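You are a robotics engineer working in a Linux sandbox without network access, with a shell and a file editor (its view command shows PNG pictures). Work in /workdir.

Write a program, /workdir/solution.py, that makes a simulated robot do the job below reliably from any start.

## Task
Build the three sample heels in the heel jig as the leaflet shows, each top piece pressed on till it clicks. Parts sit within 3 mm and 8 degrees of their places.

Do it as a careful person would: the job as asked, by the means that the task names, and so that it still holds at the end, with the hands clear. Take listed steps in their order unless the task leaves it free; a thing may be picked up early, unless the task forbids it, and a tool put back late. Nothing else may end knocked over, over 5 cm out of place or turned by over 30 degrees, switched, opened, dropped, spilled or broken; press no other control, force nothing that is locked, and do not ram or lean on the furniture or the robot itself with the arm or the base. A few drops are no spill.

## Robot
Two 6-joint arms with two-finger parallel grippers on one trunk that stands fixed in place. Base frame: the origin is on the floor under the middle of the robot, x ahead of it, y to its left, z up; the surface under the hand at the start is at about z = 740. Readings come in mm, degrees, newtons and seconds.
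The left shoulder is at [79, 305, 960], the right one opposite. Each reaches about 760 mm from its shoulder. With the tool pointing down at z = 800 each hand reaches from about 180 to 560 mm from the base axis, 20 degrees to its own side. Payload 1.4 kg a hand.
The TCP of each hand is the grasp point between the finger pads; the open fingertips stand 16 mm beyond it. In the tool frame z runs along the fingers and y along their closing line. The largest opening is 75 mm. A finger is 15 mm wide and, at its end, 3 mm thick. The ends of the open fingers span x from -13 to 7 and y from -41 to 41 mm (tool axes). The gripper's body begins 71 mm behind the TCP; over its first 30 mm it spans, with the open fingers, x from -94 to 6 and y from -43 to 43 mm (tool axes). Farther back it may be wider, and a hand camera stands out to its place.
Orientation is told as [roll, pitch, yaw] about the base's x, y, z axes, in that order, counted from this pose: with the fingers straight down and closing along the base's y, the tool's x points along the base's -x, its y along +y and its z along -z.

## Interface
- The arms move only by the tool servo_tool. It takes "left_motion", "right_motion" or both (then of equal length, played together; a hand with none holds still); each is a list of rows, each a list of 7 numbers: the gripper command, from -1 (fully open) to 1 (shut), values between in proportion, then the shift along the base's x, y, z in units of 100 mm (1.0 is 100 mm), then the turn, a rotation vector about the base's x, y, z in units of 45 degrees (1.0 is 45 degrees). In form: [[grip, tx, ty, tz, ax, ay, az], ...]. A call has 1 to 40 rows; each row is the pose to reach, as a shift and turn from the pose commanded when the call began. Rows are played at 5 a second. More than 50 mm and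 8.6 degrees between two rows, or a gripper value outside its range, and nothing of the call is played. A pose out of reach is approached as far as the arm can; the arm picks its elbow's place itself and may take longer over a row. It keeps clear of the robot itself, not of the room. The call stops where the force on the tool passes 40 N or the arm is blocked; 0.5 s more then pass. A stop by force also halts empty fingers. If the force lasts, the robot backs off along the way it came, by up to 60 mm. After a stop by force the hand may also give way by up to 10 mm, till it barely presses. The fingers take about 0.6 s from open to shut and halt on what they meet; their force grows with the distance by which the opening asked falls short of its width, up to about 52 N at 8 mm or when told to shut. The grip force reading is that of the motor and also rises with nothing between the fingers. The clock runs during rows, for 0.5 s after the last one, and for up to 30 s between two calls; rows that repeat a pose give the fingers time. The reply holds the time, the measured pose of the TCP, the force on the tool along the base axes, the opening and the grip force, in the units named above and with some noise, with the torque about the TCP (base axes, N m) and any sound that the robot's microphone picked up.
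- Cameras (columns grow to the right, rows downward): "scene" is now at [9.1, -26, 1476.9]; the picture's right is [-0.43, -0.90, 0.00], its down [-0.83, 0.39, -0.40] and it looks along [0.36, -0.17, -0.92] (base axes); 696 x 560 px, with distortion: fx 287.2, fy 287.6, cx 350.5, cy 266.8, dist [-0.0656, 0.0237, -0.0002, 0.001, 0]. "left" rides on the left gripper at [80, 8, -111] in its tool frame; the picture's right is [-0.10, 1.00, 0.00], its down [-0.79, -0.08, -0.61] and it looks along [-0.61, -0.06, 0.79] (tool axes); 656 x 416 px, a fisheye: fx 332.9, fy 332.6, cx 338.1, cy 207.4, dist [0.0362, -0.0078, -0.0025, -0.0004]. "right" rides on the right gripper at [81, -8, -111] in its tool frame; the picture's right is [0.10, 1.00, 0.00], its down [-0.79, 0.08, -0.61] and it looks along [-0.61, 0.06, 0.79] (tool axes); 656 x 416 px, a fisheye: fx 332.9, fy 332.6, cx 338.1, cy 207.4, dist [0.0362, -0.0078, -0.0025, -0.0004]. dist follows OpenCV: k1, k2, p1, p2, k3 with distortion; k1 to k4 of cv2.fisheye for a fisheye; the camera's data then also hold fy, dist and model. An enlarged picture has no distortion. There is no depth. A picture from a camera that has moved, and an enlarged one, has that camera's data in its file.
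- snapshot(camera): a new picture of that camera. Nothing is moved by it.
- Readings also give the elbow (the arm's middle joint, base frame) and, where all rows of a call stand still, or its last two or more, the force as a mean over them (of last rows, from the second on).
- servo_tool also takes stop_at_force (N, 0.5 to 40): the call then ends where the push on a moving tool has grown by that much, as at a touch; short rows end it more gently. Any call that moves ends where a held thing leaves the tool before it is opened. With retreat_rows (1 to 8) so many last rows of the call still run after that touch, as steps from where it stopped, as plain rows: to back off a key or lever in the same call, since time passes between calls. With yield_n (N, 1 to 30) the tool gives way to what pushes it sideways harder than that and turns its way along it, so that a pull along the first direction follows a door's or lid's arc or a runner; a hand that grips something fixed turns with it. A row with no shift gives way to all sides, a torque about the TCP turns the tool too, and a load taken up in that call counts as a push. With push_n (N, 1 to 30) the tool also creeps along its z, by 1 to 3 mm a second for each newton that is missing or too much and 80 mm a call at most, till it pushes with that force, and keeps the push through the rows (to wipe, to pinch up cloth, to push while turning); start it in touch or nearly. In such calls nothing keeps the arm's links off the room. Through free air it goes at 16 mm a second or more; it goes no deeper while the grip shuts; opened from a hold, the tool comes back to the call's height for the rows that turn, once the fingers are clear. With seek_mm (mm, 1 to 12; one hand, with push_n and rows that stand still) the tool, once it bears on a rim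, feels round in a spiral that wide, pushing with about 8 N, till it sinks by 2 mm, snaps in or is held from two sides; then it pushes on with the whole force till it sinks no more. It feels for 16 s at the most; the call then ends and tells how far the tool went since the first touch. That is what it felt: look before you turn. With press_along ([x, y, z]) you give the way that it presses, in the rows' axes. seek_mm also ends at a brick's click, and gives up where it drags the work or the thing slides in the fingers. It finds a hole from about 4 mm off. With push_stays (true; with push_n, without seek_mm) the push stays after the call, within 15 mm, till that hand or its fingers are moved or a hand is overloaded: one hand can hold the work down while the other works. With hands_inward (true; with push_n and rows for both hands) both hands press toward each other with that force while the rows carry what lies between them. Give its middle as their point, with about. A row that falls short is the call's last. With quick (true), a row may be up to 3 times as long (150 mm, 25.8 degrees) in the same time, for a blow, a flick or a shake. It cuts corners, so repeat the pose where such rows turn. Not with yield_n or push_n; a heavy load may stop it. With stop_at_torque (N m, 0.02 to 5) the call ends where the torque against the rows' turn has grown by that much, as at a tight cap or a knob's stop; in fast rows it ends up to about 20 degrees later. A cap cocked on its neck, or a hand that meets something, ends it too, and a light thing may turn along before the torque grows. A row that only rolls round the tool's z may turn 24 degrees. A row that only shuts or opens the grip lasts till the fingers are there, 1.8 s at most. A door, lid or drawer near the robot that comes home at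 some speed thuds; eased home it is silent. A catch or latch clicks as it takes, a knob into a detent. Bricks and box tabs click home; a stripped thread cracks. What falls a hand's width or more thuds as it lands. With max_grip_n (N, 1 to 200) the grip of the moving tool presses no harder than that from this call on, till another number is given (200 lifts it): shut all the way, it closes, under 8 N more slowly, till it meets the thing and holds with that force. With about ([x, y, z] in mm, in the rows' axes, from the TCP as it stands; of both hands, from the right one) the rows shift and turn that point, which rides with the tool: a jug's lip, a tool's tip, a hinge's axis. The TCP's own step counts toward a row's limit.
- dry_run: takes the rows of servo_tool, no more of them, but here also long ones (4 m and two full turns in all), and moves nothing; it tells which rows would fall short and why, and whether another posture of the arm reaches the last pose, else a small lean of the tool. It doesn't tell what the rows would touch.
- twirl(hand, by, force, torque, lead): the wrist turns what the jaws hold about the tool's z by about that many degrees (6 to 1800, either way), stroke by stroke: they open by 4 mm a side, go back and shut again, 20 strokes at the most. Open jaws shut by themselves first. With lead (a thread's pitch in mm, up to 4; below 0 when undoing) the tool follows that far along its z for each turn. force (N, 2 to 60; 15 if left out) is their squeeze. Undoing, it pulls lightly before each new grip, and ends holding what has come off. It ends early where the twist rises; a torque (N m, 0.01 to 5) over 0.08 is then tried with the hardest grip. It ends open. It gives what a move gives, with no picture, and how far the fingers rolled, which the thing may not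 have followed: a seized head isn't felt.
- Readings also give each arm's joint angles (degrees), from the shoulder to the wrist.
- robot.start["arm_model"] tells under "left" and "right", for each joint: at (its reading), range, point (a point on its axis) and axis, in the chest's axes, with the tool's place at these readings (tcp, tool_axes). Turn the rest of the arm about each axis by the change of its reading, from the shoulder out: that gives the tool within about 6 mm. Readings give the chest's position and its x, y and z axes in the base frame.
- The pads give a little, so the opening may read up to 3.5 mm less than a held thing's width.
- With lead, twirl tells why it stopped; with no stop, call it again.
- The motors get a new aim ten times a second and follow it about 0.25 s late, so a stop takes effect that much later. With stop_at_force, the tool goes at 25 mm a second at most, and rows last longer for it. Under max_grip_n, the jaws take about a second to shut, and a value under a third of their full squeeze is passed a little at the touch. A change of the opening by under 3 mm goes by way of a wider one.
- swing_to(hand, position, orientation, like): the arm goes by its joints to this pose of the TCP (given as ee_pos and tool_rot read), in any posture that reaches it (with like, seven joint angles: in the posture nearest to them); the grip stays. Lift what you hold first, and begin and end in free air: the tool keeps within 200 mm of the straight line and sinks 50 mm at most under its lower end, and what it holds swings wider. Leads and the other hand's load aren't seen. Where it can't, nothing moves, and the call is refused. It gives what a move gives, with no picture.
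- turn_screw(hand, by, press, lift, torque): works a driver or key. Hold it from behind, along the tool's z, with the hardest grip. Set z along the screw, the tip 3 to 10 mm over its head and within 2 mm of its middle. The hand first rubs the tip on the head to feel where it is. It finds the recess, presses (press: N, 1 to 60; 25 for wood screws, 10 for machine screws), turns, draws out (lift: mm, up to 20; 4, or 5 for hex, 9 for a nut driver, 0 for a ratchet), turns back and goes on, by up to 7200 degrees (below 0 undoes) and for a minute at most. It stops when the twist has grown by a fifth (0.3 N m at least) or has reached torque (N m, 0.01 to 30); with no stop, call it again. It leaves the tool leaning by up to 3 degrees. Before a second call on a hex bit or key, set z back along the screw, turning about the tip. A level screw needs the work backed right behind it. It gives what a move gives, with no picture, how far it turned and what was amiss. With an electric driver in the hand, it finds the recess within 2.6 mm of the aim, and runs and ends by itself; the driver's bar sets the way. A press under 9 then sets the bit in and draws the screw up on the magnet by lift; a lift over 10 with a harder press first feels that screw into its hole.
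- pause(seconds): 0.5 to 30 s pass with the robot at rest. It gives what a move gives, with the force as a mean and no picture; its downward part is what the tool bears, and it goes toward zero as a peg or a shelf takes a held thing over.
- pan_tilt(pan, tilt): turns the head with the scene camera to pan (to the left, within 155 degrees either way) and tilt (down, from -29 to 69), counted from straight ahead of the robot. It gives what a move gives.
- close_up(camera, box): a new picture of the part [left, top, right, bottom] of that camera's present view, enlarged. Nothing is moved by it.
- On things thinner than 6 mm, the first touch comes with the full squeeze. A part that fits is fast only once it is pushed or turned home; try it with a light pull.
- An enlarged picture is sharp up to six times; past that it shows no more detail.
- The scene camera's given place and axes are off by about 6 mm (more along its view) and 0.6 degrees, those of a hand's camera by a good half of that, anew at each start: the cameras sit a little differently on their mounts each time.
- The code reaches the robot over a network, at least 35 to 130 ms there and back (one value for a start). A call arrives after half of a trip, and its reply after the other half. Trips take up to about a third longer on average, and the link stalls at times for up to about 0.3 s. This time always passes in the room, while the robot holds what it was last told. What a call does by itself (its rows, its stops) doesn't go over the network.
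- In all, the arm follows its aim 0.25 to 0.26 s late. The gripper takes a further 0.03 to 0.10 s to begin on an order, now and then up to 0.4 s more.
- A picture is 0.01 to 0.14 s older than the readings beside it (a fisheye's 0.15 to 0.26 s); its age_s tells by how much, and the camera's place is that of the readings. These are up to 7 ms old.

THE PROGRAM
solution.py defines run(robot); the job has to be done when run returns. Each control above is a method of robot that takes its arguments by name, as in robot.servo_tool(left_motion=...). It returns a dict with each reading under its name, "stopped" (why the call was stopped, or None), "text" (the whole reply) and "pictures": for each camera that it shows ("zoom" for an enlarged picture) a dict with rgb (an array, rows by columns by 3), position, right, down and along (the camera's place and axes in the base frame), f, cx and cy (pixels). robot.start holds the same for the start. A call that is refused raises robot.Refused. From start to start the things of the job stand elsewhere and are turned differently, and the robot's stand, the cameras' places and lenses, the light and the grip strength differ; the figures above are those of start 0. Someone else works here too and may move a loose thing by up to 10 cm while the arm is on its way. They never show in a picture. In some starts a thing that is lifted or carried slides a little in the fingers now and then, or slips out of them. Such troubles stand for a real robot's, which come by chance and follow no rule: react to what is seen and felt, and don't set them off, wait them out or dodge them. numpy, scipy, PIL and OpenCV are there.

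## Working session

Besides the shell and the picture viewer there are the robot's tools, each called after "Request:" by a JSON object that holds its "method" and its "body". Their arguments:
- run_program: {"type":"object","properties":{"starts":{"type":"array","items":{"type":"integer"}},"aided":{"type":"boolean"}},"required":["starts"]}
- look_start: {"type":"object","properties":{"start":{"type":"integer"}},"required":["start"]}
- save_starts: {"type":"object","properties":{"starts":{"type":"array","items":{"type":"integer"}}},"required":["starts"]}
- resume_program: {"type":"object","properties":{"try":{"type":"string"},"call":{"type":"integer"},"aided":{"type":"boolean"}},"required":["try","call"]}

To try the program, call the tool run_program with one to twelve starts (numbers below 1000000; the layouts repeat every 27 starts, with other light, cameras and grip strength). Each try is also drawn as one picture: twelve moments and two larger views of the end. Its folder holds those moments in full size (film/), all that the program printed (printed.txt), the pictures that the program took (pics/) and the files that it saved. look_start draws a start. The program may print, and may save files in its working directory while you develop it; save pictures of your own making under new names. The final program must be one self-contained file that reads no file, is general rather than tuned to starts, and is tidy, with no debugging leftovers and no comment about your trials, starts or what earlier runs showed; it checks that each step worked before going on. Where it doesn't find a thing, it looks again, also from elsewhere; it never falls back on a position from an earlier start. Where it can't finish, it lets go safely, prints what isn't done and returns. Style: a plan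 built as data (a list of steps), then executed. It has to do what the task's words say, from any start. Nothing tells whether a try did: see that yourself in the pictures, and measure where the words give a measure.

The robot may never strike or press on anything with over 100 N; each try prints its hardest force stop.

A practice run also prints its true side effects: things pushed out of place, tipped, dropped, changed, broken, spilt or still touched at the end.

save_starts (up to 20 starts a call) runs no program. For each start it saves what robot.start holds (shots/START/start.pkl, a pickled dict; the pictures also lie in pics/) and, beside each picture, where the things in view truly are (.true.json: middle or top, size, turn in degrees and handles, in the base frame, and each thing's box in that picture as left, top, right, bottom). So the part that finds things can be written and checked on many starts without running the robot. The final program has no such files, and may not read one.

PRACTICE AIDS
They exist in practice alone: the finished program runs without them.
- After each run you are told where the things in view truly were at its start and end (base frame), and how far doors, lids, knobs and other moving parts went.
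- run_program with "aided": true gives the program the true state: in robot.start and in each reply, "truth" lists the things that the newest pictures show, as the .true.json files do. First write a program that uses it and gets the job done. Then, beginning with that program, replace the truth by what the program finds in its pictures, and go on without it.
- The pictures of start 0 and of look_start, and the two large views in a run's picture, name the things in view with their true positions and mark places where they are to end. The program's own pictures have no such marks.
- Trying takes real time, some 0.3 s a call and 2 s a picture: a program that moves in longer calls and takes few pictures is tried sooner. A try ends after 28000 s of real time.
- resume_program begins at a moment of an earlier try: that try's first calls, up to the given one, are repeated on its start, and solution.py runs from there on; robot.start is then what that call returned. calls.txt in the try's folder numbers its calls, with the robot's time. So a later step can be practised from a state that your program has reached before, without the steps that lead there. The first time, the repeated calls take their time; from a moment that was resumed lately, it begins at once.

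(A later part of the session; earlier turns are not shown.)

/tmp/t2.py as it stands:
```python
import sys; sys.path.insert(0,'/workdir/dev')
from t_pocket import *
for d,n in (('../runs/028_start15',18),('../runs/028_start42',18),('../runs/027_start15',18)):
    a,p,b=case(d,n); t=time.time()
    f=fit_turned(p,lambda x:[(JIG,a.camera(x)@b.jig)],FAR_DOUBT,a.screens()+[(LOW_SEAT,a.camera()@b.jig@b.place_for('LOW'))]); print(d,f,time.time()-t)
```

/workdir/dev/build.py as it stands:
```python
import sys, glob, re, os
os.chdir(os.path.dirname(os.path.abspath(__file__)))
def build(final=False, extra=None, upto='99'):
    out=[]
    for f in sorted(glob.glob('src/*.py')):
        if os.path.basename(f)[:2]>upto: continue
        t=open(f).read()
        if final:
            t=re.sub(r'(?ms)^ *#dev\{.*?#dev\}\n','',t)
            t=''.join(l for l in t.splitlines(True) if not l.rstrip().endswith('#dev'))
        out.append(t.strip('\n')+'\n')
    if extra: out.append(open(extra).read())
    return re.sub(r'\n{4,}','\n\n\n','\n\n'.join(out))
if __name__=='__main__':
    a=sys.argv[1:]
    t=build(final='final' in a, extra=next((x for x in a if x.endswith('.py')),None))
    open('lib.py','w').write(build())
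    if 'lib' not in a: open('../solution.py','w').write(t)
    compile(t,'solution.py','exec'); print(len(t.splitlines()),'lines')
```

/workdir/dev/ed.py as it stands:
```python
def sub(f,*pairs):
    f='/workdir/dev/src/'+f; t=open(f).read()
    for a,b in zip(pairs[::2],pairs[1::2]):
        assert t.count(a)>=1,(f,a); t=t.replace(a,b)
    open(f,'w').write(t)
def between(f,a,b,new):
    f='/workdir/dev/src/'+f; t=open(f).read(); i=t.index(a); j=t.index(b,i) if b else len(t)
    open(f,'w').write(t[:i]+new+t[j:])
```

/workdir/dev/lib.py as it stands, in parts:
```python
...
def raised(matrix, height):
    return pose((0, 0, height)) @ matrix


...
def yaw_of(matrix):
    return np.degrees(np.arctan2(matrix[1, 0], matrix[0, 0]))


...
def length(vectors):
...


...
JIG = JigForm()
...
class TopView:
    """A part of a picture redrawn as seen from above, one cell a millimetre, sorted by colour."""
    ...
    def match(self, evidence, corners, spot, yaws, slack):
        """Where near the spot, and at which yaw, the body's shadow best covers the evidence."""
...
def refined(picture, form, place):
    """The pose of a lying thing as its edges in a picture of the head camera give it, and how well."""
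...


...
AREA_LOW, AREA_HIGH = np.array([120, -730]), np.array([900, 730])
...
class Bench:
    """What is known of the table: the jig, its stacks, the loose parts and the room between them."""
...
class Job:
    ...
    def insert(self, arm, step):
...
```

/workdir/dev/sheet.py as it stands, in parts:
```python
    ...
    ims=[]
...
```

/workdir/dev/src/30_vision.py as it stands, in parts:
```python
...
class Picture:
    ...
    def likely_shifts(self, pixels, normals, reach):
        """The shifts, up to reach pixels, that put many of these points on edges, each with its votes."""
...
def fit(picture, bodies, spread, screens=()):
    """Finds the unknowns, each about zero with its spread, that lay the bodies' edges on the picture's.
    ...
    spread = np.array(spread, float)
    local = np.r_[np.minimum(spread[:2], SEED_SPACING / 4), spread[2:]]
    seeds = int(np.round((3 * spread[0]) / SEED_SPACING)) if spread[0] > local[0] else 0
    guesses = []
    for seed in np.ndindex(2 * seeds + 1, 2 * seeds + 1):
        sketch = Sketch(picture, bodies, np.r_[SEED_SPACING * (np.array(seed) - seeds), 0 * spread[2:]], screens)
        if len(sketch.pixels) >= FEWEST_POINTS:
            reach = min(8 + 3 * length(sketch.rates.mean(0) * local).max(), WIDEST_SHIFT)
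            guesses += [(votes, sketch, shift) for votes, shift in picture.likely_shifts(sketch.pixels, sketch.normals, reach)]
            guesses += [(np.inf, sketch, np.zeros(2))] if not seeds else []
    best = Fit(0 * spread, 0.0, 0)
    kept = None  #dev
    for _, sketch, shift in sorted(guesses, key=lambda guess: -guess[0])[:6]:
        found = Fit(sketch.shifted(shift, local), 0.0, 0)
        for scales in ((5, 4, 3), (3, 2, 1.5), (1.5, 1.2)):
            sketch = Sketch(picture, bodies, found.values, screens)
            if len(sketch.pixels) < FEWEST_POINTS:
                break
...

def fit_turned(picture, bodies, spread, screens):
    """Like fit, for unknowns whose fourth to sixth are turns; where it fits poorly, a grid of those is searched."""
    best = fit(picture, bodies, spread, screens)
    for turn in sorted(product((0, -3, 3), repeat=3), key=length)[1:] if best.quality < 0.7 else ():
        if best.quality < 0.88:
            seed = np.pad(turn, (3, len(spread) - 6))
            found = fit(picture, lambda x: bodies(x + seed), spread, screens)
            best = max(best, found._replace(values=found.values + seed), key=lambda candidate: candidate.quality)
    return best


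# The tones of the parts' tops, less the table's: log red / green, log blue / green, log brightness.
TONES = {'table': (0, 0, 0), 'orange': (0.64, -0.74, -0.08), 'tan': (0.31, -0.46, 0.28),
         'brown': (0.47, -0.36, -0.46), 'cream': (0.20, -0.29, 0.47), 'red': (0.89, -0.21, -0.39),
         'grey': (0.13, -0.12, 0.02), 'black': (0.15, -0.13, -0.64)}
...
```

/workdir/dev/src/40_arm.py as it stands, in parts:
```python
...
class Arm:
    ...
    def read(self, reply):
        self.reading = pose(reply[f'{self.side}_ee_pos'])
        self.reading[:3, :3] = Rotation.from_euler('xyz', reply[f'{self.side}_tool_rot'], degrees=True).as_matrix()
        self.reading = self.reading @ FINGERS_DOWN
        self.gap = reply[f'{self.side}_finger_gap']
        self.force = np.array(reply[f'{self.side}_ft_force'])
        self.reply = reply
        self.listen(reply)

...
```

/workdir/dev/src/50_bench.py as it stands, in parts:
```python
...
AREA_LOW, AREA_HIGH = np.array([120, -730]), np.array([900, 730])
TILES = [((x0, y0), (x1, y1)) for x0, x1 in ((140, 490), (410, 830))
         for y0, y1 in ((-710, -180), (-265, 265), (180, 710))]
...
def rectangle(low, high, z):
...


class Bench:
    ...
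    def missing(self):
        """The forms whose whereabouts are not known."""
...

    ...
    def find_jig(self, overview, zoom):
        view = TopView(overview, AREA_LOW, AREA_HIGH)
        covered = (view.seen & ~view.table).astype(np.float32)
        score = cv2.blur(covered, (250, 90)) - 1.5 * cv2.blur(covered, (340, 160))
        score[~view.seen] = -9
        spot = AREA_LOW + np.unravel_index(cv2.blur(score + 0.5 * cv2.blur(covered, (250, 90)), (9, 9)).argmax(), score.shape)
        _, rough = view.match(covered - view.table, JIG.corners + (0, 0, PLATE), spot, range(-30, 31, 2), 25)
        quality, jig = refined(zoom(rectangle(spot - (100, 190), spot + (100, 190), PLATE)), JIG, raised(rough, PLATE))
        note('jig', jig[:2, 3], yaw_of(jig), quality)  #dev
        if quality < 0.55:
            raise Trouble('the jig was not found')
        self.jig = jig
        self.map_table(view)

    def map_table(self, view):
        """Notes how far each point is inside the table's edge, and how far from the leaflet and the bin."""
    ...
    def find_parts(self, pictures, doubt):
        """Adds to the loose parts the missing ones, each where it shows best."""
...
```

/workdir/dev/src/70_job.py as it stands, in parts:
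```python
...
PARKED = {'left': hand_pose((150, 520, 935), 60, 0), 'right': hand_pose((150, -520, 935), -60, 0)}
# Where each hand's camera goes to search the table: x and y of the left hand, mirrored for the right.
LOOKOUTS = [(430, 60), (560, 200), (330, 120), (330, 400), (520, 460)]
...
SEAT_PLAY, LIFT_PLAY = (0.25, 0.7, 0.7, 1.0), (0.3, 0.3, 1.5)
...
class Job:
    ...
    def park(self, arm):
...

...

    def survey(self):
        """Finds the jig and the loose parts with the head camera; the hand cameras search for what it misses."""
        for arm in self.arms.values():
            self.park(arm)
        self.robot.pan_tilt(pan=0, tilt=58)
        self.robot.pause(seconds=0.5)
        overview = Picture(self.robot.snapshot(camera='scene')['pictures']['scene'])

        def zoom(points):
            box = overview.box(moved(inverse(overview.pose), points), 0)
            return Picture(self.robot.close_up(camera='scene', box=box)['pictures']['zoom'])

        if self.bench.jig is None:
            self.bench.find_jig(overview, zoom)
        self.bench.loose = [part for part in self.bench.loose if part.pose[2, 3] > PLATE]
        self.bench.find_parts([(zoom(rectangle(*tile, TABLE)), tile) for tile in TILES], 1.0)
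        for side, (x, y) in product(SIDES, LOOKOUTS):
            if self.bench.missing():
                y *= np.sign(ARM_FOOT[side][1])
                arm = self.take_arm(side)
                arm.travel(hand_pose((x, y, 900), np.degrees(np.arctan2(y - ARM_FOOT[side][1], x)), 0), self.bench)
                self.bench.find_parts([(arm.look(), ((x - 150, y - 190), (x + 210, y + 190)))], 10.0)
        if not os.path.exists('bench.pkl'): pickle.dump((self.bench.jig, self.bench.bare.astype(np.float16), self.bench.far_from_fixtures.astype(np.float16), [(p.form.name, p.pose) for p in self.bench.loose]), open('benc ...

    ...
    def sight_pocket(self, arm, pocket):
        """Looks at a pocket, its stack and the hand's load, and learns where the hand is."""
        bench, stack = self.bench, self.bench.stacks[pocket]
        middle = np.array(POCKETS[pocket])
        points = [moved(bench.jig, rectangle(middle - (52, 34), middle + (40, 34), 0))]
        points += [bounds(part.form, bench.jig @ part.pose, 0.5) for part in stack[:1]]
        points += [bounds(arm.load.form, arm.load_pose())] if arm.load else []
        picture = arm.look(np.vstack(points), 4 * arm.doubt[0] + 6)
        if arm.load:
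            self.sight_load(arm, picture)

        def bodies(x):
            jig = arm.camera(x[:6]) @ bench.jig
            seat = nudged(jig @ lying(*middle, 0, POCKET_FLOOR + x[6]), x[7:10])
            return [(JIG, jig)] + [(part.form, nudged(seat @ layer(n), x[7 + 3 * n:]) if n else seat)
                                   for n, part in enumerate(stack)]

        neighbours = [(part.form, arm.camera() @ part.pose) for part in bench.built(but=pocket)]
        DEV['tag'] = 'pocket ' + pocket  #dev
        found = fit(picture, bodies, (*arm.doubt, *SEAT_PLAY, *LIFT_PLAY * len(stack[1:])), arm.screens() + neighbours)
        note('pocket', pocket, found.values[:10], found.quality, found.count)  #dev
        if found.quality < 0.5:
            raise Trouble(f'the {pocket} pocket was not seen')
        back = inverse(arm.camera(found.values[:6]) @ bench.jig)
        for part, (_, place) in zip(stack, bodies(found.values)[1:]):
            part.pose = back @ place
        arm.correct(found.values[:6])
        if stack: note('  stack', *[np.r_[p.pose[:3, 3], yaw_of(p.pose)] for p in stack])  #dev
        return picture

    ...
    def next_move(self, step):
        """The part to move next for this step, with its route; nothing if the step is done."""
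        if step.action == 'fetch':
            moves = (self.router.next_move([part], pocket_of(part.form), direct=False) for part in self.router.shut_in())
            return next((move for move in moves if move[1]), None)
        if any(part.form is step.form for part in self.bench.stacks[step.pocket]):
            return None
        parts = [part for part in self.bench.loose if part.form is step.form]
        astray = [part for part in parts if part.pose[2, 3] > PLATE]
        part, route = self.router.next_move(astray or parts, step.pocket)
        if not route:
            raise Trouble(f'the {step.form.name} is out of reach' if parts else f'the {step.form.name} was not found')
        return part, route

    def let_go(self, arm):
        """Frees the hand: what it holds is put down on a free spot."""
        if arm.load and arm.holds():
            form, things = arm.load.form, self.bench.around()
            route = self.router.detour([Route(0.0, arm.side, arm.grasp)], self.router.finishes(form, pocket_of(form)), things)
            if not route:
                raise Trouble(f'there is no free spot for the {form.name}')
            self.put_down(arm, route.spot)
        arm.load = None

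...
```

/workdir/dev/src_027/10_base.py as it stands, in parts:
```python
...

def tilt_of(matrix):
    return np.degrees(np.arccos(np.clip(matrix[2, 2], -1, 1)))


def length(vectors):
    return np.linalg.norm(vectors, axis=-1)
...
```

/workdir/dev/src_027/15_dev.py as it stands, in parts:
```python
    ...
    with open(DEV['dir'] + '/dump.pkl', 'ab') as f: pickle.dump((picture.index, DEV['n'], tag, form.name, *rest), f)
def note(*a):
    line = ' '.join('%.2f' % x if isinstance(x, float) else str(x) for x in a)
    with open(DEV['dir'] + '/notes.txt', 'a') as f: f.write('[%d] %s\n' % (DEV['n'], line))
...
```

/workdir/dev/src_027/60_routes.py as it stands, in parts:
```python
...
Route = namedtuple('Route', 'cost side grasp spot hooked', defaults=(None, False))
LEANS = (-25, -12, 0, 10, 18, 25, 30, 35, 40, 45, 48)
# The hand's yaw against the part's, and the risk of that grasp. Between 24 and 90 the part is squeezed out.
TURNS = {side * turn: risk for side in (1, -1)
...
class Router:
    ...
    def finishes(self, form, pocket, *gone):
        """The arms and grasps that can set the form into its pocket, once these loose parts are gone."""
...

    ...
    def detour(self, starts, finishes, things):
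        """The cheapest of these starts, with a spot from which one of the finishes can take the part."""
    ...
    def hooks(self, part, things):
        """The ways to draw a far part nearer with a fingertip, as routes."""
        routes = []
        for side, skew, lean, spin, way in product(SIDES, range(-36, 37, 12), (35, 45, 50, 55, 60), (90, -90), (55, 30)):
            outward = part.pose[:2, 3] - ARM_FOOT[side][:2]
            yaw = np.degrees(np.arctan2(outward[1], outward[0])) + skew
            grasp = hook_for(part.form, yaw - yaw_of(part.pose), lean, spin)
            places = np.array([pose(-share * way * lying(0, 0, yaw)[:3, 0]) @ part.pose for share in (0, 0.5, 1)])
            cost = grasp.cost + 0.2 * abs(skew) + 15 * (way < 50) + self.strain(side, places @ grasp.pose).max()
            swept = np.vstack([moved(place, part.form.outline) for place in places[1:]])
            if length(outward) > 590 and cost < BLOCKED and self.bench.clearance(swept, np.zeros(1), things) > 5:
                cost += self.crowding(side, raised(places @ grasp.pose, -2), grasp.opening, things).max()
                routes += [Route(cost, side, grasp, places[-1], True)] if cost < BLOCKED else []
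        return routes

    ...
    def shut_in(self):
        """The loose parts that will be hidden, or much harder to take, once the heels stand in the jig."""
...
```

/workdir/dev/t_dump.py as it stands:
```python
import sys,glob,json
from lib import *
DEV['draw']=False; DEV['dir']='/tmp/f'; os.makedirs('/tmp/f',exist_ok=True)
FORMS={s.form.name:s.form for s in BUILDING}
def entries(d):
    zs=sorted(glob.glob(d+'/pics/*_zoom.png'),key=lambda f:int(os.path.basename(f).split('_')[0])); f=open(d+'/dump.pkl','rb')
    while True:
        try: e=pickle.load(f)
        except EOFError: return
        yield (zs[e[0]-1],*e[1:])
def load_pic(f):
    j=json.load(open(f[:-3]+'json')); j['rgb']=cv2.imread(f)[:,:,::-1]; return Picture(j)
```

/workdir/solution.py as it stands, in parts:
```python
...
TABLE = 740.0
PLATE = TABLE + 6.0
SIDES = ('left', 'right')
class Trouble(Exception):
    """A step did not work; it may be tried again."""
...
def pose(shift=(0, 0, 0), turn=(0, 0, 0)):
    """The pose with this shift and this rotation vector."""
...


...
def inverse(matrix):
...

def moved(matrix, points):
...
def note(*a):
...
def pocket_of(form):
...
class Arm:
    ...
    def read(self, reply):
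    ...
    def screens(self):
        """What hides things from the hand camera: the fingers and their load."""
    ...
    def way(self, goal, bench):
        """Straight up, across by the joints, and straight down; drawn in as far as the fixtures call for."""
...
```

```bash
cd /workdir/dev && python3 - <<'E'
from ed import *
between('30_vision.py','def fit_turned(','# The tones of the parts','''def fit_turned(picture, bodies, spread, screens):
    """Like fit, for unknowns whose fourth to sixth are turns; where it fits poorly, a grid of those is searched."""
    found = fit(picture, bodies, spread, screens)
    if found.quality < 0.7:
        for turn in sorted(product((0, -3, 3), repeat=3), key=length)[1:]:
            seed = np.pad(turn, (3, len(spread) - 6))
            other = fit(picture, lambda x: bodies(x + seed), spread, screens)
            if other.quality > 0.83:
                note('!! TURNED', found.quality, other.quality, turn)  #dev
                return other._replace(values=other.values + seed)
    return found


''')
sub('50_bench.py','''        if quality < 0.55:
            raise Trouble('the jig was not found')
        self.jig = jig
        self.map_table(view)
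''','''        if quality > 0.55:
            self.jig = jig
            self.map_table(view)
''')
between('70_job.py','    def survey(self):','        for side, (x, y) in product(SIDES, LOOKOUTS):','''    def scan(self, pan, tilt):
        """Looks for the jig and the missing parts with the head turned this way."""
        self.robot.pan_tilt(pan=pan, tilt=tilt)
        self.robot.pause(seconds=0.5)
        overview = Picture(self.robot.snapshot(camera='scene')['pictures']['scene'])

        def zoom(points):
            box = overview.box(moved(inverse(overview.pose), points), 0)
            return Picture(self.robot.close_up(camera='scene', box=box)['pictures']['zoom'])

        if self.bench.jig is None:
            self.bench.find_jig(overview, zoom)
        if self.bench.jig is not None:
            self.bench.find_parts([(zoom(rectangle(*tile, TABLE)), tile) for tile in TILES], 1.0)

    def survey(self):
        """Finds the jig and the loose parts with the head camera; the hand cameras search for what it misses."""
        for arm in self.arms.values():
            self.park(arm)
        self.bench.loose = [part for part in self.bench.loose if part.pose[2, 3] > PLATE]
        for pan, tilt in HEAD_TURNS:
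            if self.bench.missing():
                self.scan(pan, tilt)
        if self.bench.jig is None:
            raise Trouble('the jig was not found')
''')
sub('70_job.py','''# Where each hand's camera goes''','''HEAD_TURNS = [(0, 58), (12, 52), (-12, 64)]
# Where each hand's camera goes''',
'''        found = fit(picture, bodies, (*arm.doubt, *SEAT_PLAY, *LIFT_PLAY * len(stack[1:])), arm.screens() + neighbours)
''','''        spread = (*arm.doubt, *SEAT_PLAY, *LIFT_PLAY * len(stack[1:]))
        found = fit_turned(picture, bodies, spread, arm.screens() + neighbours)
''')
E
python3 build.py && python3 /tmp/t2.py && python3 build.py final && awk 'length>120{print FILENAME": "FNR": "length}' ../solution.py; grep -n -E "DEV|note\(|pickle|os\.|time\.|attempt|print\(" ../solution.py; python3 - <<'E'
import ast,re,collections
t=open('/workdir/solution.py').read(); tree=ast.parse(t)
names=collections.Counter(re.findall(r'[A-Za-z_]\w*',t))
defs=set()
for n in ast.walk(tree):
    if isinstance(n,(ast.FunctionDef,ast.ClassDef)): defs.add(n.name)
    if isinstance(n,ast.Name) and isinstance(n.ctx,ast.Store): defs.add(n.id)
    if isinstance(n,ast.Attribute) and isinstance(n.ctx,ast.Store): defs.add(n.attr)
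    if isinstance(n,(ast.Import,ast.ImportFrom)): defs|={a.asname or a.name for a in n.names}
print('once only',[d for d in defs if names[d]==1])
loads={n.attr for n in ast.walk(tree) if isinstance(n,ast.Attribute) and isinstance(n.ctx,ast.Load)}
print('attrs never read',{n.attr for n in ast.walk(tree) if isinstance(n,ast.Attribute) and isinstance(n.ctx,ast.Store)}-loads)
for f in ast.walk(tree):
    if isinstance(f,ast.FunctionDef):
        st={n.id for n in ast.walk(f) if isinstance(n,ast.Name) and isinstance(n.ctx,ast.Store)}|{a.arg for a in f.args.args}
        ld={n.id for n in ast.walk(f) if isinstance(n,ast.Name) and isinstance(n.ctx,ast.Load)}
        u=st-ld-{'_','self'}
        if u: print(f.name,u)
E
```

```text
1650 lines
../runs/028_start15 Fit(values=array([ 0.88,  5.54, -1.3 ,  2.33, -3.11, -0.95]), quality=np.float64(0.8401639344262295), count=161) 0.9418590068817139
../runs/028_start42 Fit(values=array([ 2.03,  3.77, -1.48, -0.07, -4.66, -1.01]), quality=np.float64(0.8421926910299004), count=160) 1.8091506958007812
../runs/027_start15 Fit(values=array([ 1.37,  5.57, -1.34,  2.35, -3.47, -0.47]), quality=np.float64(0.9737302977232924), count=152) 0.8402931690216064
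1590 lines
../solution.py: 450: 127
../solution.py: 969: 126
../solution.py: 1153: 121
../solution.py: 1516: 121
../solution.py: 1531: 126
1447:        for attempt in range(TRIES_AT_ENTRY):
1451:            bias -= (0.8 if attempt < 2 else 0.5) * (arm.load_pose()[:3, 3] - target)[:2]
1567:                print(f'Trouble: {trouble}.')
1588:        print(f'Not done: the {step.form.name} of the {step.pocket} heel.')
1590:        print('The three heels are built.')
once only ['tilt_of']
attrs never read {'force'}
edges {'eye'}
```

```bash
cd /workdir/dev && python3 - <<'E'
from ed import *
between('30_vision.py','def fit_turned(','# The tones of the parts','''def fit_turned(picture, bodies, spread, screens):
    """Like fit, for unknowns whose fourth to sixth are turns; where it fits poorly, a grid of those is searched."""
    plain = best = fit(picture, bodies, spread, screens)
    for turn in sorted(product((0, -3, 3), repeat=3), key=length)[1:]:
        if plain.quality < 0.7 and best.quality < 0.93:
            seed = np.pad(turn, (3, len(spread) - 6))
            found = fit(picture, lambda x: bodies(x + seed), spread, screens)
            best = max(best, found._replace(values=found.values + seed), key=lambda candidate: candidate.quality)
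    if best is not plain: note('!! TURNED', plain.quality, best.quality)  #dev
    return best if best.quality > 0.8 else plain


''')
sub('10_base.py','''def tilt_of(matrix):
    return np.degrees(np.arccos(np.clip(matrix[2, 2], -1, 1)))


''','')
sub('15_dev.py','def note(*a):','''def tilt_of(matrix):
    return np.degrees(np.arccos(np.clip(matrix[2, 2], -1, 1)))
def note(*a):''')
sub('40_arm.py',"""_ft_force'])
""","""_ft_force'])  #dev
""")
sub('30_vision.py','''            guesses += [(votes, sketch, shift) for votes, shift in picture.likely_shifts(sketch.pixels, sketch.normals, reach)]
''','''            shifts = picture.likely_shifts(sketch.pixels, sketch.normals, reach)
            guesses += [(votes, sketch, shift) for votes, shift in shifts]
''')
sub('50_bench.py','''        spot = AREA_LOW + np.unravel_index(cv2.blur(score + 0.5 * cv2.blur(covered, (250, 90)), (9, 9)).argmax(), score.shape)
''','''        score = cv2.blur(score + 0.5 * cv2.blur(covered, (250, 90)), (9, 9))
        spot = AREA_LOW + np.unravel_index(score.argmax(), score.shape)
''')
sub('60_routes.py','''        for side, skew, lean, spin, way in product(SIDES, range(-36, 37, 12), (35, 45, 50, 55, 60), (90, -90), (55, 30)):
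''','''        for side, skew, lean, spin, way in product(SIDES, range(-36, 37, 12), HOOK_LEANS, (90, -90), (55, 30)):
''','''# The hand's yaw against''','''HOOK_LEANS = (35, 45, 50, 55, 60)
# The hand's yaw against''')
sub('70_job.py','''            moves = (self.router.next_move([part], pocket_of(part.form), direct=False) for part in self.router.shut_in())
''','''            shut_in = self.router.shut_in()
            moves = (self.router.next_move([part], pocket_of(part.form), direct=False) for part in shut_in)
''','''            route = self.router.detour([Route(0.0, arm.side, arm.grasp)], self.router.finishes(form, pocket_of(form)), things)
''','''            finishes = self.router.finishes(form, pocket_of(form))
            route = self.router.detour([Route(0.0, arm.side, arm.grasp)], finishes, things)
''')
E
python3 build.py && python3 /tmp/t2.py && python3 build.py final && awk 'length>120{print FILENAME": "FNR": "length}' ../solution.py; grep -nE '^\s*#|  # ' ../solution.py | grep -v -- '-----'; sed -n 1,24p ../solution.py
```

```text
1652 lines
../runs/028_start15 Fit(values=array([ 1.23,  5.42, -1.78,  2.38, -3.56, -0.56]), quality=np.float64(0.9744027303754265), count=155) 2.9766759872436523
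../runs/028_start42 Fit(values=array([ 4.75,  3.73, -2.56,  2.09, -2.57, -1.  ]), quality=np.float64(0.9836601307189542), count=162) 3.16283917427063
../runs/027_start15 Fit(values=array([ 1.37,  5.57, -1.34,  2.35, -3.47, -0.47]), quality=np.float64(0.9737302977232924), count=152) 0.6909284591674805
1589 lines
226:# The straight edges of the letters of LOW, MEDIUM and HIGH on the jig: from x, y to x, y.
271:    # Each slice: its z, its least and greatest x, and the finger's thickness there.
475:# The tones of the parts' tops, less the table's: log red / green, log blue / green, log brightness.
582:# First of all, parts that the heels would shut in are fetched out from behind the jig.
602:# The joints' stiffness, in N mm of work for a degree of motion, for each degree of lead.
604:# Near its full stretch the elbow is moved slowly, and it is never straightened further than this.
607:# How far a hand may be from where it is believed to be: x, y, z and three turns.
612:# The room that a travelling hand leaves to the leaflet and the bin, and by how much it may be drawn in for that.
898:# The robot's own mounting plate (its front, half width and top) and the radius of its shoulders.
1045:# The hand's yaw against the part's, and the risk of that grasp. Between 24 and 90 the part is squeezed out.
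1051:# Two hand poses are much the same if their entries differ by less than this.
1209:# Where each hand's camera goes to search the table: x and y of the left hand, mirrored for the right.
1212:# The play of a seat in its pocket (z, x, y, yaw) and of a lift on its pins (x, y, yaw).
1214:# How far above a held part's bottom the fingertips have to be for it to go into its place.
1216:# How far below the pocket's rim or the pins' tips a part's bottom is once it has gone in.
1218:# How a part may have slid in the fingers (x, pitch, yaw); each is tried unless a fit so good has been found.
1221:# Where a part's place may truly be, from where it is seen.
1241:    # Finding things
1348:    # Handling parts
1500:            # A top piece that has clicked must be let go, or the whole heel would be lifted with it.
1508:    # Steps
"""Builds the three sample heels in the heel jig, as the leaflet shows.

The head camera finds the jig and the parts. The hand cameras then steer every grasp and every
insertion: a model of the edges in view is fitted to each picture, which tells where the hand truly
is. A part that cannot go into the jig in one grasp is first put down, turned, on a free spot.

Lengths are in mm and angles in degrees. A pose is a 4 x 4 matrix.
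"""
from collections import namedtuple
from contextlib import suppress
from dataclasses import dataclass
from functools import cache
from itertools import product

import cv2
import numpy as np
from scipy.spatial import ConvexHull
from scipy.spatial.transform import Rotation

TABLE = 740.0
PLATE = TABLE + 6.0
SIDES = ('left', 'right')
```

```bash
cd /workdir/dev && cat > x_heads.py <<'E'
def run(robot):
    job = Job(robot)
    for arm in job.arms.values(): job.park(arm)
    first = None
    for pan, tilt in HEAD_TURNS:
        job.bench = Bench()
        job.scan(pan, tilt)
        b = job.bench; first = first or b
        far = [min(length((p.pose - q.pose)[:2, 3]) for q in first.loose if q.form is p.form) for p in b.loose]
        print(pan, tilt, 'jig', b.jig[:2, 3], 'found', len(b.loose), 'worst shift', round(max(far), 1), 'fixture cells', int((b.far_from_fixtures == 0).sum()), 'bare', int((b.bare > 0).sum()))
E
python3 build.py x_heads.py
```

```text
1664 lines
```

Request:
{"method": "run_program", "body": {"starts": [36,32]}}

```text
start 36: the program ran to its end; ended at 40 s after 38 calls; force stops 0; side effects: none; picture: runs/029_start36/film.png
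truly, at the start (base frame, mm): low heel seat middle [421.0, 108.0, 758.0], turned -168.0 degrees; large lift middle [719.0, 187.0, 744.0], turned -68.0 degrees; middling lift middle [332.0, 303.0, 744.0], turned -19.0 degrees; medium heel seat middle [346.0, -107.0, 762.0], turned -140.0 degrees; large lift middle [643.0, -89.0, 744.0], turned 79.0 degrees; middling lift middle [329.0, 208.0, 744.0], turned 127.0 degrees; small lift middle [618.0, 276.0, 744.0], turned 152.0 degrees; high heel seat middle [531.0, -606.0, 766.0], turned -165.0 degrees; large lift middle [330.0, 119.0, 744.0], turned -115.0 degrees; middling lift middle [462.0, -512.0, 744.0], turned -79.0 degrees; small lift middle [570.0, -475.0, 744.0], turned 131.0 degrees; tiny lift middle [597.0, 364.0, 744.0], turned -89.0 degrees; top piece middle [472.0, -346.0, 744.0], turned -20.0 degrees; top piece middle [629.0, -270.0, 744.0], turned 130.0 degrees; top piece middle [545.0, 170.0, 744.0], turned -112.0 degrees
truly, at the end (base frame, mm): low heel seat middle [421.0, 108.0, 758.0], turned -168.0 degrees; large lift middle [719.0, 187.0, 744.0], turned -68.0 degrees; middling lift middle [332.0, 303.0, 744.0], turned -19.0 degrees; medium heel seat middle [346.0, -107.0, 762.0], turned -140.0 degrees; large lift middle [643.0, -89.0, 744.0], turned 79.0 degrees; middling lift middle [329.0, 208.0, 744.0], turned 127.0 degrees; small lift middle [618.0, 276.0, 744.0], turned 152.0 degrees; high heel seat middle [531.0, -606.0, 766.0], turned -165.0 degrees; large lift middle [330.0, 119.0, 744.0], turned -115.0 degrees; middling lift middle [462.0, -512.0, 744.0], turned -79.0 degrees; small lift middle [570.0, -475.0, 744.0], turned 131.0 degrees; tiny lift middle [597.0, 364.0, 744.0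], turned -89.0 degrees; top piece middle [472.0, -346.0, 744.0], turned -20.0 degrees; top piece middle [629.0, -270.0, 744.0], turned 130.0 degrees; top piece middle [545.0, 170.0, 744.0], turned -112.0 degrees
0 58 jig [513.62 -99.  ] found 15 worst shift 0.0 fixture cells 100433 bare 746582
12 52 jig [515.7  -99.99] found 15 worst shift 3.9 fixture cells 98579 bare 751518
-12 64 jig [511.52 -97.65] found 15 worst shift 3.6 fixture cells 101916 bare 743137

start 32: the program crashed; ended at 18 s after 12 calls; force stops 0; side effects: none; picture: runs/029_start32/film.png
truly, at the start (base frame, mm): low heel seat middle [238.0, 252.0, 758.0], turned 128.0 degrees; large lift middle [465.0, 220.0, 744.0], turned 127.0 degrees; middling lift middle [430.0, 345.0, 744.0], turned -135.0 degrees; medium heel seat middle [338.0, -214.0, 762.0], turned -117.0 degrees; large lift middle [212.0, -46.0, 744.0], turned 77.0 degrees; middling lift middle [271.0, 113.0, 744.0], turned -72.0 degrees; small lift middle [413.0, 448.0, 744.0], turned 10.0 degrees; high heel seat middle [648.0, -312.0, 766.0], turned -10.0 degrees; large lift middle [556.0, -91.0, 744.0], turned -128.0 degrees; middling lift middle [244.0, -294.0, 744.0], turned 52.0 degrees; small lift middle [587.0, -207.0, 744.0], turned -156.0 degrees; tiny lift middle [251.0, 358.0, 744.0], turned -168.0 degrees; top piece middle [561.0, -295.0, 744.0], turned 11.0 degrees; top piece middle [530.0, -7.0, 744.0], turned -17.0 degrees; top piece middle [576.0, 98.0, 744.0], turned -98.0 degrees; leaflet middle [734.0, 85.0, 873.0], turned -88.0 degrees
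truly, at the end (base frame, mm): low heel seat middle [238.0, 252.0, 758.0], turned 128.0 degrees; large lift middle [465.0, 220.0, 744.0], turned 127.0 degrees; middling lift middle [430.0, 345.0, 744.0], turned -135.0 degrees; medium heel seat middle [338.0, -214.0, 762.0], turned -117.0 degrees; large lift middle [212.0, -46.0, 744.0], turned 77.0 degrees; middling lift middle [271.0, 113.0, 744.0], turned -72.0 degrees; small lift middle [413.0, 448.0, 744.0], turned 10.0 degrees; high heel seat middle [648.0, -312.0, 766.0], turned -10.0 degrees; large lift middle [556.0, -91.0, 744.0], turned -128.0 degrees; middling lift middle [244.0, -294.0, 744.0], turned 52.0 degrees; small lift middle [587.0, -207.0, 744.0], turned -156.0 degrees; tiny lift middle [251.0, 358.0, 744.0], turned -168.0 degrees; top piece middle [561.0, -295.0, 744.0], turned 11.0 degrees; top piece middle [530.0, -7.0, 744.0], turned -17.0 degrees; top piece middle [576.0, 98.0, 744.0], turned -98.0 degrees
Traceback (most recent call last):
  File "solution.py", line 1664, in run
    print(pan, tilt, 'jig', b.jig[:2, 3], 'found', len(b.loose), 'worst shift', round(max(far), 1), 'fixture cells', int((b.far_from_fixtures == 0).sum()), 'bare', int((b.bare > 0).sum()))
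                            ~~~~~^^^^^^^
TypeError: 'NoneType' object is not subscriptable
```

```bash
cd /workdir/dev && cat ../runs/029_start32/notes.txt | grep -v move; ls ../runs/029_start32/pics | tr '\n' ' '; cat > /tmp/v.py <<'E'
import sys; sys.path.insert(0,'/workdir/dev')
from t_dump import *
d='/workdir/runs/029_start32'
f=sorted(glob.glob(d+'/pics/*_scene.png'))[-1]; p=load_pic(f)
v=TopView(p,AREA_LOW,AREA_HIGH)
im=np.zeros(v.table.shape+(3,),np.uint8); im[v.seen]=(0,0,200); im[v.table]=(150,100,50)
cv2.imwrite('/tmp/a.png',np.ascontiguousarray(im[::-1,::-1]))
print(f)
E
python3 /tmp/v.py; python3 sheet.py 3 560 $(ls ../runs/029_start32/pics/*_scene.png | tail -1) /tmp/a.png ../runs/029_start32/fit003.jpg
```

```text
[1] mount left 0 [ 1.5   2.37  1.28 -0.11 -0.03  0.19] 1.00
[2] mount right 0 [ 2.9  -4.43  1.61 -0.06  0.01  0.02] 0.70
[2] mount right 4 [ 4.13 -5.2   0.91 -0.02  0.03  0.04] 0.68
[2] mount right -4 [ 1.35 -3.76  2.95 -0.13  0.07  0.09] 0.74
[2] mount right 8 [ 4.38 -6.47  2.11  0.03 -0.02 -0.06] 0.68
[2] mount right -8 [ 3.27 -1.45 -2.61 -0.33  0.13  0.26] 1.00
[3] jig [902.24 523.16] 2.07 0.29
000_left.json 000_left.png 000_right.json 000_right.png 000_scene.json 000_scene.png 002_left.json 002_left.png 003_zoom.json 003_zoom.png 005_right.json 005_right.png 006_zoom.json 006_zoom.png 013_scene.json 013_scene.png 014_zoom.json 014_zoom.png /workdir/runs/029_start32/pics/013_scene.png
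```

View /tmp/s.png

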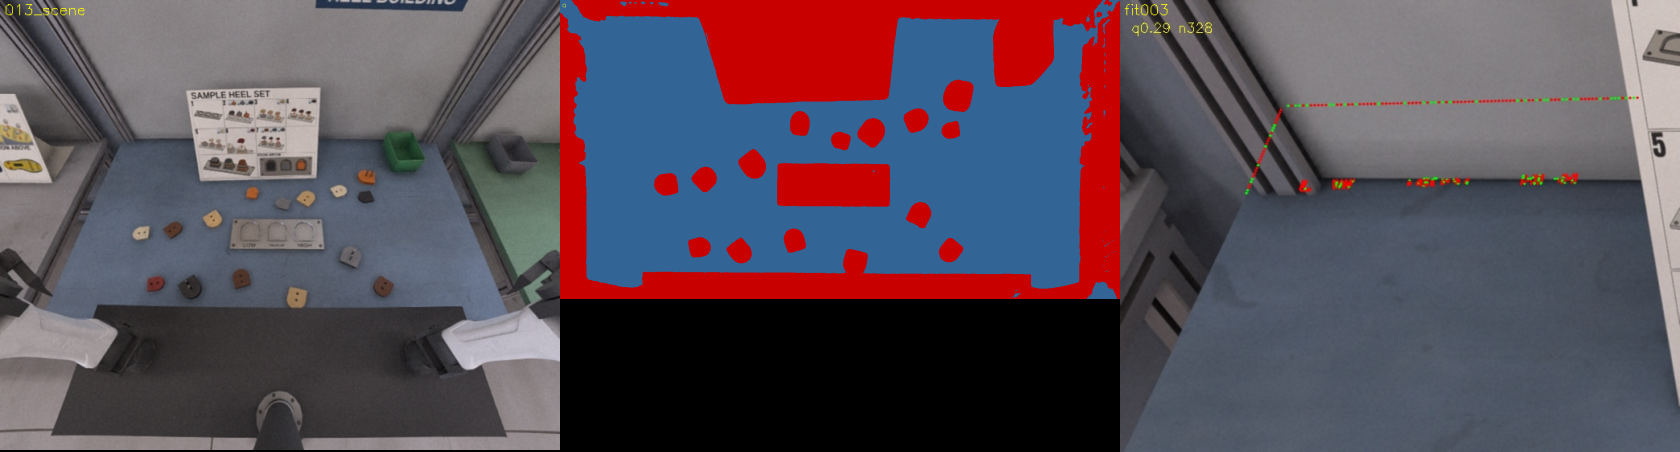

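```bash
cd /workdir/dev && python3 - <<'E'
from ed import *
between('50_bench.py','    def find_jig(self, overview, zoom):','    def map_table(','''    def find_jig(self, overview, zoom):
        """Tries the likeliest of the jig-sized patches that have bare table all round."""
        view = TopView(overview, AREA_LOW, AREA_HIGH)
        covered = (~view.table).astype(np.float32)
        inner, outer = (cv2.blur(covered, size, borderType=cv2.BORDER_REPLICATE) for size in ((250, 90), (340, 160)))
        score = cv2.blur(inner - outer, (9, 9))
        for _ in range(3):
            cell = np.unravel_index(score.argmax(), score.shape)
            cv2.ellipse(score, (int(cell[1]), int(cell[0])), (130, 50), 0, 0, 360, -1, cv2.FILLED)
            spot = AREA_LOW + cell
            _, rough = view.match(covered - view.table, JIG.corners + (0, 0, PLATE), spot, range(-30, 31, 2), 25)
            picture = zoom(rectangle(spot - (100, 190), spot + (100, 190), PLATE))
            quality, jig = refined(picture, JIG, raised(rough, PLATE))
            note('jig', jig[:2, 3], yaw_of(jig), quality)  #dev
            if quality > 0.55:
                self.jig = jig
                self.map_table(view)
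                return

''')
E
python3 build.py && cat > /tmp/v.py <<'E'
import sys; sys.path.insert(0,'/workdir/dev')
from t_dump import *
import re
out=[]
for d in sorted(glob.glob('/workdir/runs/02[4-9]_start*')):
    fs=sorted(glob.glob(d+'/pics/*_scene.png'),key=lambda f:int(os.path.basename(f).split('_')[0])); p=load_pic(fs[1])
    v=TopView(p,AREA_LOW,AREA_HIGH); covered=(~v.table).astype(np.float32)
    inner, outer = (cv2.blur(covered, size, borderType=cv2.BORDER_REPLICATE) for size in ((250, 90), (340, 160)))
    score=cv2.blur(inner-outer,(9,9)); r=[]
    for _ in range(2):
        cell=np.unravel_index(score.argmax(),score.shape); r.append((float(score[cell]),AREA_LOW+cell)); cv2.ellipse(score,(int(cell[1]),int(cell[0])),(130,50),0,0,360,-1,cv2.FILLED)
    l=[l for l in open(d+'/notes.txt') if '] jig' in l][0]; n=[float(x) for x in re.findall(r'-?\d+\.?\d*',l)][1:]
    out.append((r[0][0]-r[1][0],d[-11:],'%.2f %.2f'%(r[0][0],r[1][0]),(r[0][1]-n[:2]).round().tolist(),n[3]))
out.sort()
for o in out[:4]: print(o)
print(len(out),'offsets',sorted(max(map(abs,o[3])) for o in out)[-5:],'jig q',sorted(o[4] for o in out)[:5])
E
python3 /tmp/v.py; grep -h 'mount' ../runs/02[4-9]*/notes.txt | awk '{print $4}' | sort | uniq -c | tr '\n' ' '; grep -h '\] part' ../runs/02[4-9]*/notes.txt | awk '{print $NF, $3, $4}' | sort -n | head -8
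```

```text
1657 lines
(0.07933670282363892, '028_start39', '0.41 0.33', [1.0, 19.0], 1.0)
(0.08120417594909668, '027_start18', '0.40 0.32', [-7.0, -10.0], 1.0)
(0.08868661522865295, '027_start19', '0.38 0.29', [8.0, 26.0], 1.0)
(0.08896192908287048, '/024_start0', '0.40 0.31', [-7.0, -16.0], 1.0)
32 offsets [19.0, 20.0, 23.0, 26.0, 521.0] jig q [0.29, 1.0, 1.0, 1.0, 1.0]
      4 -4       1 -8      64 0       4 4       1 8 0.41 orange top
0.47 large lift
0.48 middling lift
0.53 medium heel
0.55 black top
0.55 black top
0.55 black top
0.56 black top
```

```bash
cd /workdir/dev && python3 - <<'E'
from ed import *
sub('50_bench.py','range(-30, 31, 2), 25)','range(-30, 31, 2), 40)')
E
python3 build.py && grep '\] part' ../runs/02[4-9]*/notes.txt | awk '{print $NF, $0}' | sort -n | head -8 | cut -c1-130; grep -A5 'mount \(left\|right\) 0 .* 0\.[0-8]' ../runs/02[4-9]*/notes.txt | grep mount | cut -c9-130
```

```text
1657 lines
0.41 ../runs/026_start11/notes.txt:[9] part orange top piece [359.3  -35.63] -168.02 0.41
0.47 ../runs/028_start39/notes.txt:[9] part large lift [191.69 112.83] 10.83 0.47
0.48 ../runs/027_start16/notes.txt:[104] part middling lift [ 448.86 -575.96] -88.05 0.48
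0.53 ../runs/024_start0/notes.txt:[9] part medium heel seat [ 537.83 -385.46] 35.49 0.53
0.55 ../runs/028_start15/notes.txt:[25] part black top piece [ 212.84 -329.35] -118.99 0.55
0.55 ../runs/028_start15/notes.txt:[32] part black top piece [ 212.83 -329.34] -119.00 0.55
0.55 ../runs/028_start15/notes.txt:[9] part black top piece [ 212.84 -329.34] -118.99 0.55
0.56 ../runs/026_start12/notes.txt:[9] part large lift [205.29 118.05] 11.02 0.56
024_start0/notes.txt:[1] mount left 0 [ 2.56  4.89 -5.32 -0.32  0.    0.03] 1.00
024_start0/notes.txt:[2] mount right 0 [-0.83 -0.22 -1.71 -0.06  0.04  0.02] 0.99
024_start1/notes.txt:[1] mount left 0 [ 6.38  2.82 -1.08 -0.21  0.04  0.19] 1.00
024_start1/notes.txt:[2] mount right 0 [-0.33  0.76  2.93 -0.09  0.05  0.01] 1.00
024_start13/notes.txt:[1] mount left 0 [ 5.13  1.48 -5.32  0.17 -0.08 -0.06] 1.00
024_start13/notes.txt-[2] mount right 0 [ 2.86  3.41 -2.67 -0.32 -0.1  -0.02] 0.97
024_start17/notes.txt:[2] mount right 0 [ 1.47  2.04 -1.46 -0.16  0.1  -0.02] 1.00
024_start4/notes.txt:[1] mount left 0 [ 3.34 -5.77  0.58  0.15  0.16 -0.19] 0.70
024_start4/notes.txt-[1] mount left 4 [ 4.21  0.08  0.45 -0.02 -0.01  0.19] 0.75
024_start4/notes.txt-[1] mount left -4 [ 5.29 -2.78 -4.73  0.07 -0.06 -0.02] 1.00
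024_start4/notes.txt:[2] mount right 0 [ 3.15 -0.24 -3.84  0.37  0.13 -0.34] 1.00
024_start9/notes.txt:[1] mount left 0 [-0.03 -0.9  -2.13 -0.04 -0.04  0.1 ] 1.00
024_start9/notes.txt:[2] mount right 0 [-1.77  2.22  2.23 -0.08 -0.1   0.01] 0.98
025_start13/notes.txt:[1] mount left 0 [ 5.13  1.48 -5.32  0.17 -0.08 -0.06] 1.00
025_start13/notes.txt-[2] mount right 0 [ 2.86  3.41 -2.67 -0.32 -0.11 -0.02] 0.97
025_start2/notes.txt:[1] mount left 0 [ 3.07 -0.8   4.79 -0.27 -0.01  0.12] 1.00
025_start2/notes.txt:[2] mount right 0 [ 1.02  0.21 -2.99 -0.12 -0.15  0.11] 1.00
025_start3/notes.txt:[1] mount left 0 [-0.3   0.02  1.42 -0.05 -0.05  0.05] 1.00
025_start3/notes.txt:[2] mount right 0 [-1.63 -2.75 10.13  0.02 -0.01  0.1 ] 0.99
025_start5/notes.txt:[1] mount left 0 [ 0.97 -2.29 -1.37 -0.03 -0.02  0.14] 1.00
025_start5/notes.txt:[2] mount right 0 [-0.73  1.29 -2.85  0.22  0.01 -0.43] 0.98
025_start6/notes.txt:[1] mount left 0 [ 7.12  2.94 -3.86 -0.07  0.13  0.05] 1.00
025_start6/notes.txt:[2] mount right 0 [ 0.72  0.59  0.    0.11 -0.14 -0.19] 1.00
025_start9/notes.txt:[1] mount left 0 [-0.03 -0.9  -2.13 -0.04 -0.04  0.1 ] 1.00
025_start9/notes.txt:[2] mount right 0 [-1.77  2.22  2.23 -0.08 -0.1   0.01] 0.98
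026_start10/notes.txt:[1] mount left 0 [ 5.06  0.37 -1.35 -0.16 -0.02  0.07] 0.97
026_start10/notes.txt:[2] mount right 0 [ 1.37 -0.31  3.79  0.01  0.28 -0.02] 1.00
026_start11/notes.txt:[1] mount left 0 [ 0.43 -1.93  0.13  0.21  0.25 -0.28] 0.59
026_start11/notes.txt-[1] mount left 4 [ 2.79 -1.73 -2.85  0.25  0.22 -0.27] 0.59
026_start11/notes.txt-[1] mount left -4 [ 2.29  0.65 -4.54  0.21  0.11 -0.02] 0.97
026_start11/notes.txt:[2] mount right 0 [-0.94 -2.12  2.93  0.18 -0.01 -0.15] 0.99
026_start12/notes.txt:[1] mount left 0 [ 1.02  0.98  1.2   0.09  0.01 -0.2 ] 1.00
026_start12/notes.txt:[2] mount right 0 [-1.52 -0.81 -0.55 -0.15  0.07  0.15] 0.99
026_start14/notes.txt:[1] mount left 0 [ 1.26  0.57 -3.5  -0.16 -0.09  0.14] 1.00
026_start14/notes.txt:[2] mount right 0 [ 1.84 -0.63 -6.13 -0.1   0.05  0.05] 1.00
026_start7/notes.txt:[1] mount left 0 [ 1.71 -0.25 -0.29 -0.15  0.11  0.04] 0.99
026_start7/notes.txt:[2] mount right 0 [ 0.97  4.43 -5.23 -0.01  0.01 -0.16] 0.98
026_start8/notes.txt:[1] mount left 0 [ 5.23 -1.74  3.32  0.12 -0.03 -0.12] 0.99
026_start8/notes.txt:[2] mount right 0 [-0.45  0.84  1.13 -0.1   0.   -0.05] 0.99
027_start15/notes.txt:[2] mount right 0 [ 0.23  2.48  0.67  0.08 -0.04 -0.12] 0.99
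027_start16/notes.txt:[1] mount left 0 [ 1.55  2.56 -0.21 -0.11  0.11  0.09] 1.00
027_start16/notes.txt:[2] mount right 0 [ 3.55 -1.35 -3.12  0.03 -0.1   0.21] 1.00
027_start18/notes.txt:[1] mount left 0 [ 0.66  3.88 -0.86 -0.04 -0.08 -0.15] 1.00
027_start18/notes.txt:[2] mount right 0 [ 3.71 -1.1  -2.49  0.19 -0.19 -0.31] 1.00
027_start19/notes.txt:[1] mount left 0 [-2.46 -1.64  4.18 -0.17  0.09  0.11] 1.00
027_start19/notes.txt:[2] mount right 0 [ 3.6  -2.13 -2.35  0.14  0.12 -0.09] 0.99
027_start27/notes.txt:[1] mount left 0 [ 3.46 -0.25 -1.52  0.   -0.09  0.02] 1.00
027_start27/notes.txt:[2] mount right 0 [ 1.82 -0.32  2.02  0.06  0.14 -0.13] 0.64
027_start27/notes.txt-[2] mount right 4 [ 3.27 -0.98  0.95  0.18  0.08 -0.16] 0.64
027_start27/notes.txt-[2] mount right -4 [ 2.97  1.41 -1.71 -0.01  0.02 -0.05] 1.00
027_start7/notes.txt:[1] mount left 0 [ 1.71 -0.25 -0.29 -0.15  0.11  0.04] 0.99
027_start7/notes.txt:[2] mount right 0 [ 0.97  4.43 -5.23 -0.01  0.01 -0.16] 0.98
028_start15/notes.txt:[2] mount right 0 [ 0.23  2.48  0.67  0.08 -0.04 -0.12] 0.99
028_start16/notes.txt:[1] mount left 0 [ 1.55  2.56 -0.21 -0.11  0.11  0.09] 1.00
028_start16/notes.txt:[2] mount right 0 [ 3.55 -1.35 -3.12  0.03 -0.1   0.21] 1.00
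028_start31/notes.txt:[1] mount left 0 [ 2.93 -0.14  3.13  0.35  0.1  -0.3 ] 1.00
028_start31/notes.txt:[2] mount right 0 [-1.32 -0.56  3.79  0.2   0.19 -0.23] 1.00
028_start39/notes.txt:[1] mount left 0 [ 2.36  1.98  0.98  0.11 -0.08 -0.23] 0.99
028_start39/notes.txt:[2] mount right 0 [ 1.53 -1.2  -0.61 -0.23  0.11  0.1 ] 1.00
028_start42/notes.txt:[1] mount left 0 [-0.79 -2.25 -4.36 -0.08 -0.08  0.05] 0.99
028_start42/notes.txt:[2] mount right 0 [ 0.81  1.98 -1.1  -0.02 -0.   -0.25] 1.00
028_start43/notes.txt:[1] mount left 0 [-1.75 -4.91 -0.16  0.21  0.1  -0.01] 1.00
028_start43/notes.txt:[2] mount right 0 [ 0.63 -0.21 -0.72  0.33  0.21 -0.36] 0.96
029_start32/notes.txt:[1] mount left 0 [ 1.5   2.37  1.28 -0.11 -0.03  0.19] 1.00
029_start32/notes.txt:[2] mount right 0 [ 2.9  -4.43  1.61 -0.06  0.01  0.02] 0.70
029_start32/notes.txt-[2] mount right 4 [ 4.13 -5.2   0.91 -0.02  0.03  0.04] 0.68
029_start32/notes.txt-[2] mount right -4 [ 1.35 -3.76  2.95 -0.13  0.07  0.09] 0.74
029_start32/notes.txt-[2] mount right 8 [ 4.38 -6.47  2.11  0.03 -0.02 -0.06] 0.68
029_start32/notes.txt-[2] mount right -8 [ 3.27 -1.45 -2.61 -0.33  0.13  0.26] 1.00
029_start36/notes.txt:[1] mount left 0 [ 1.96  2.15 -1.39 -0.19  0.04  0.  ] 1.00
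029_start36/notes.txt:[2] mount right 0 [ 2.86  1.92 -1.43  0.12 -0.05 -0.15] 0.98
```

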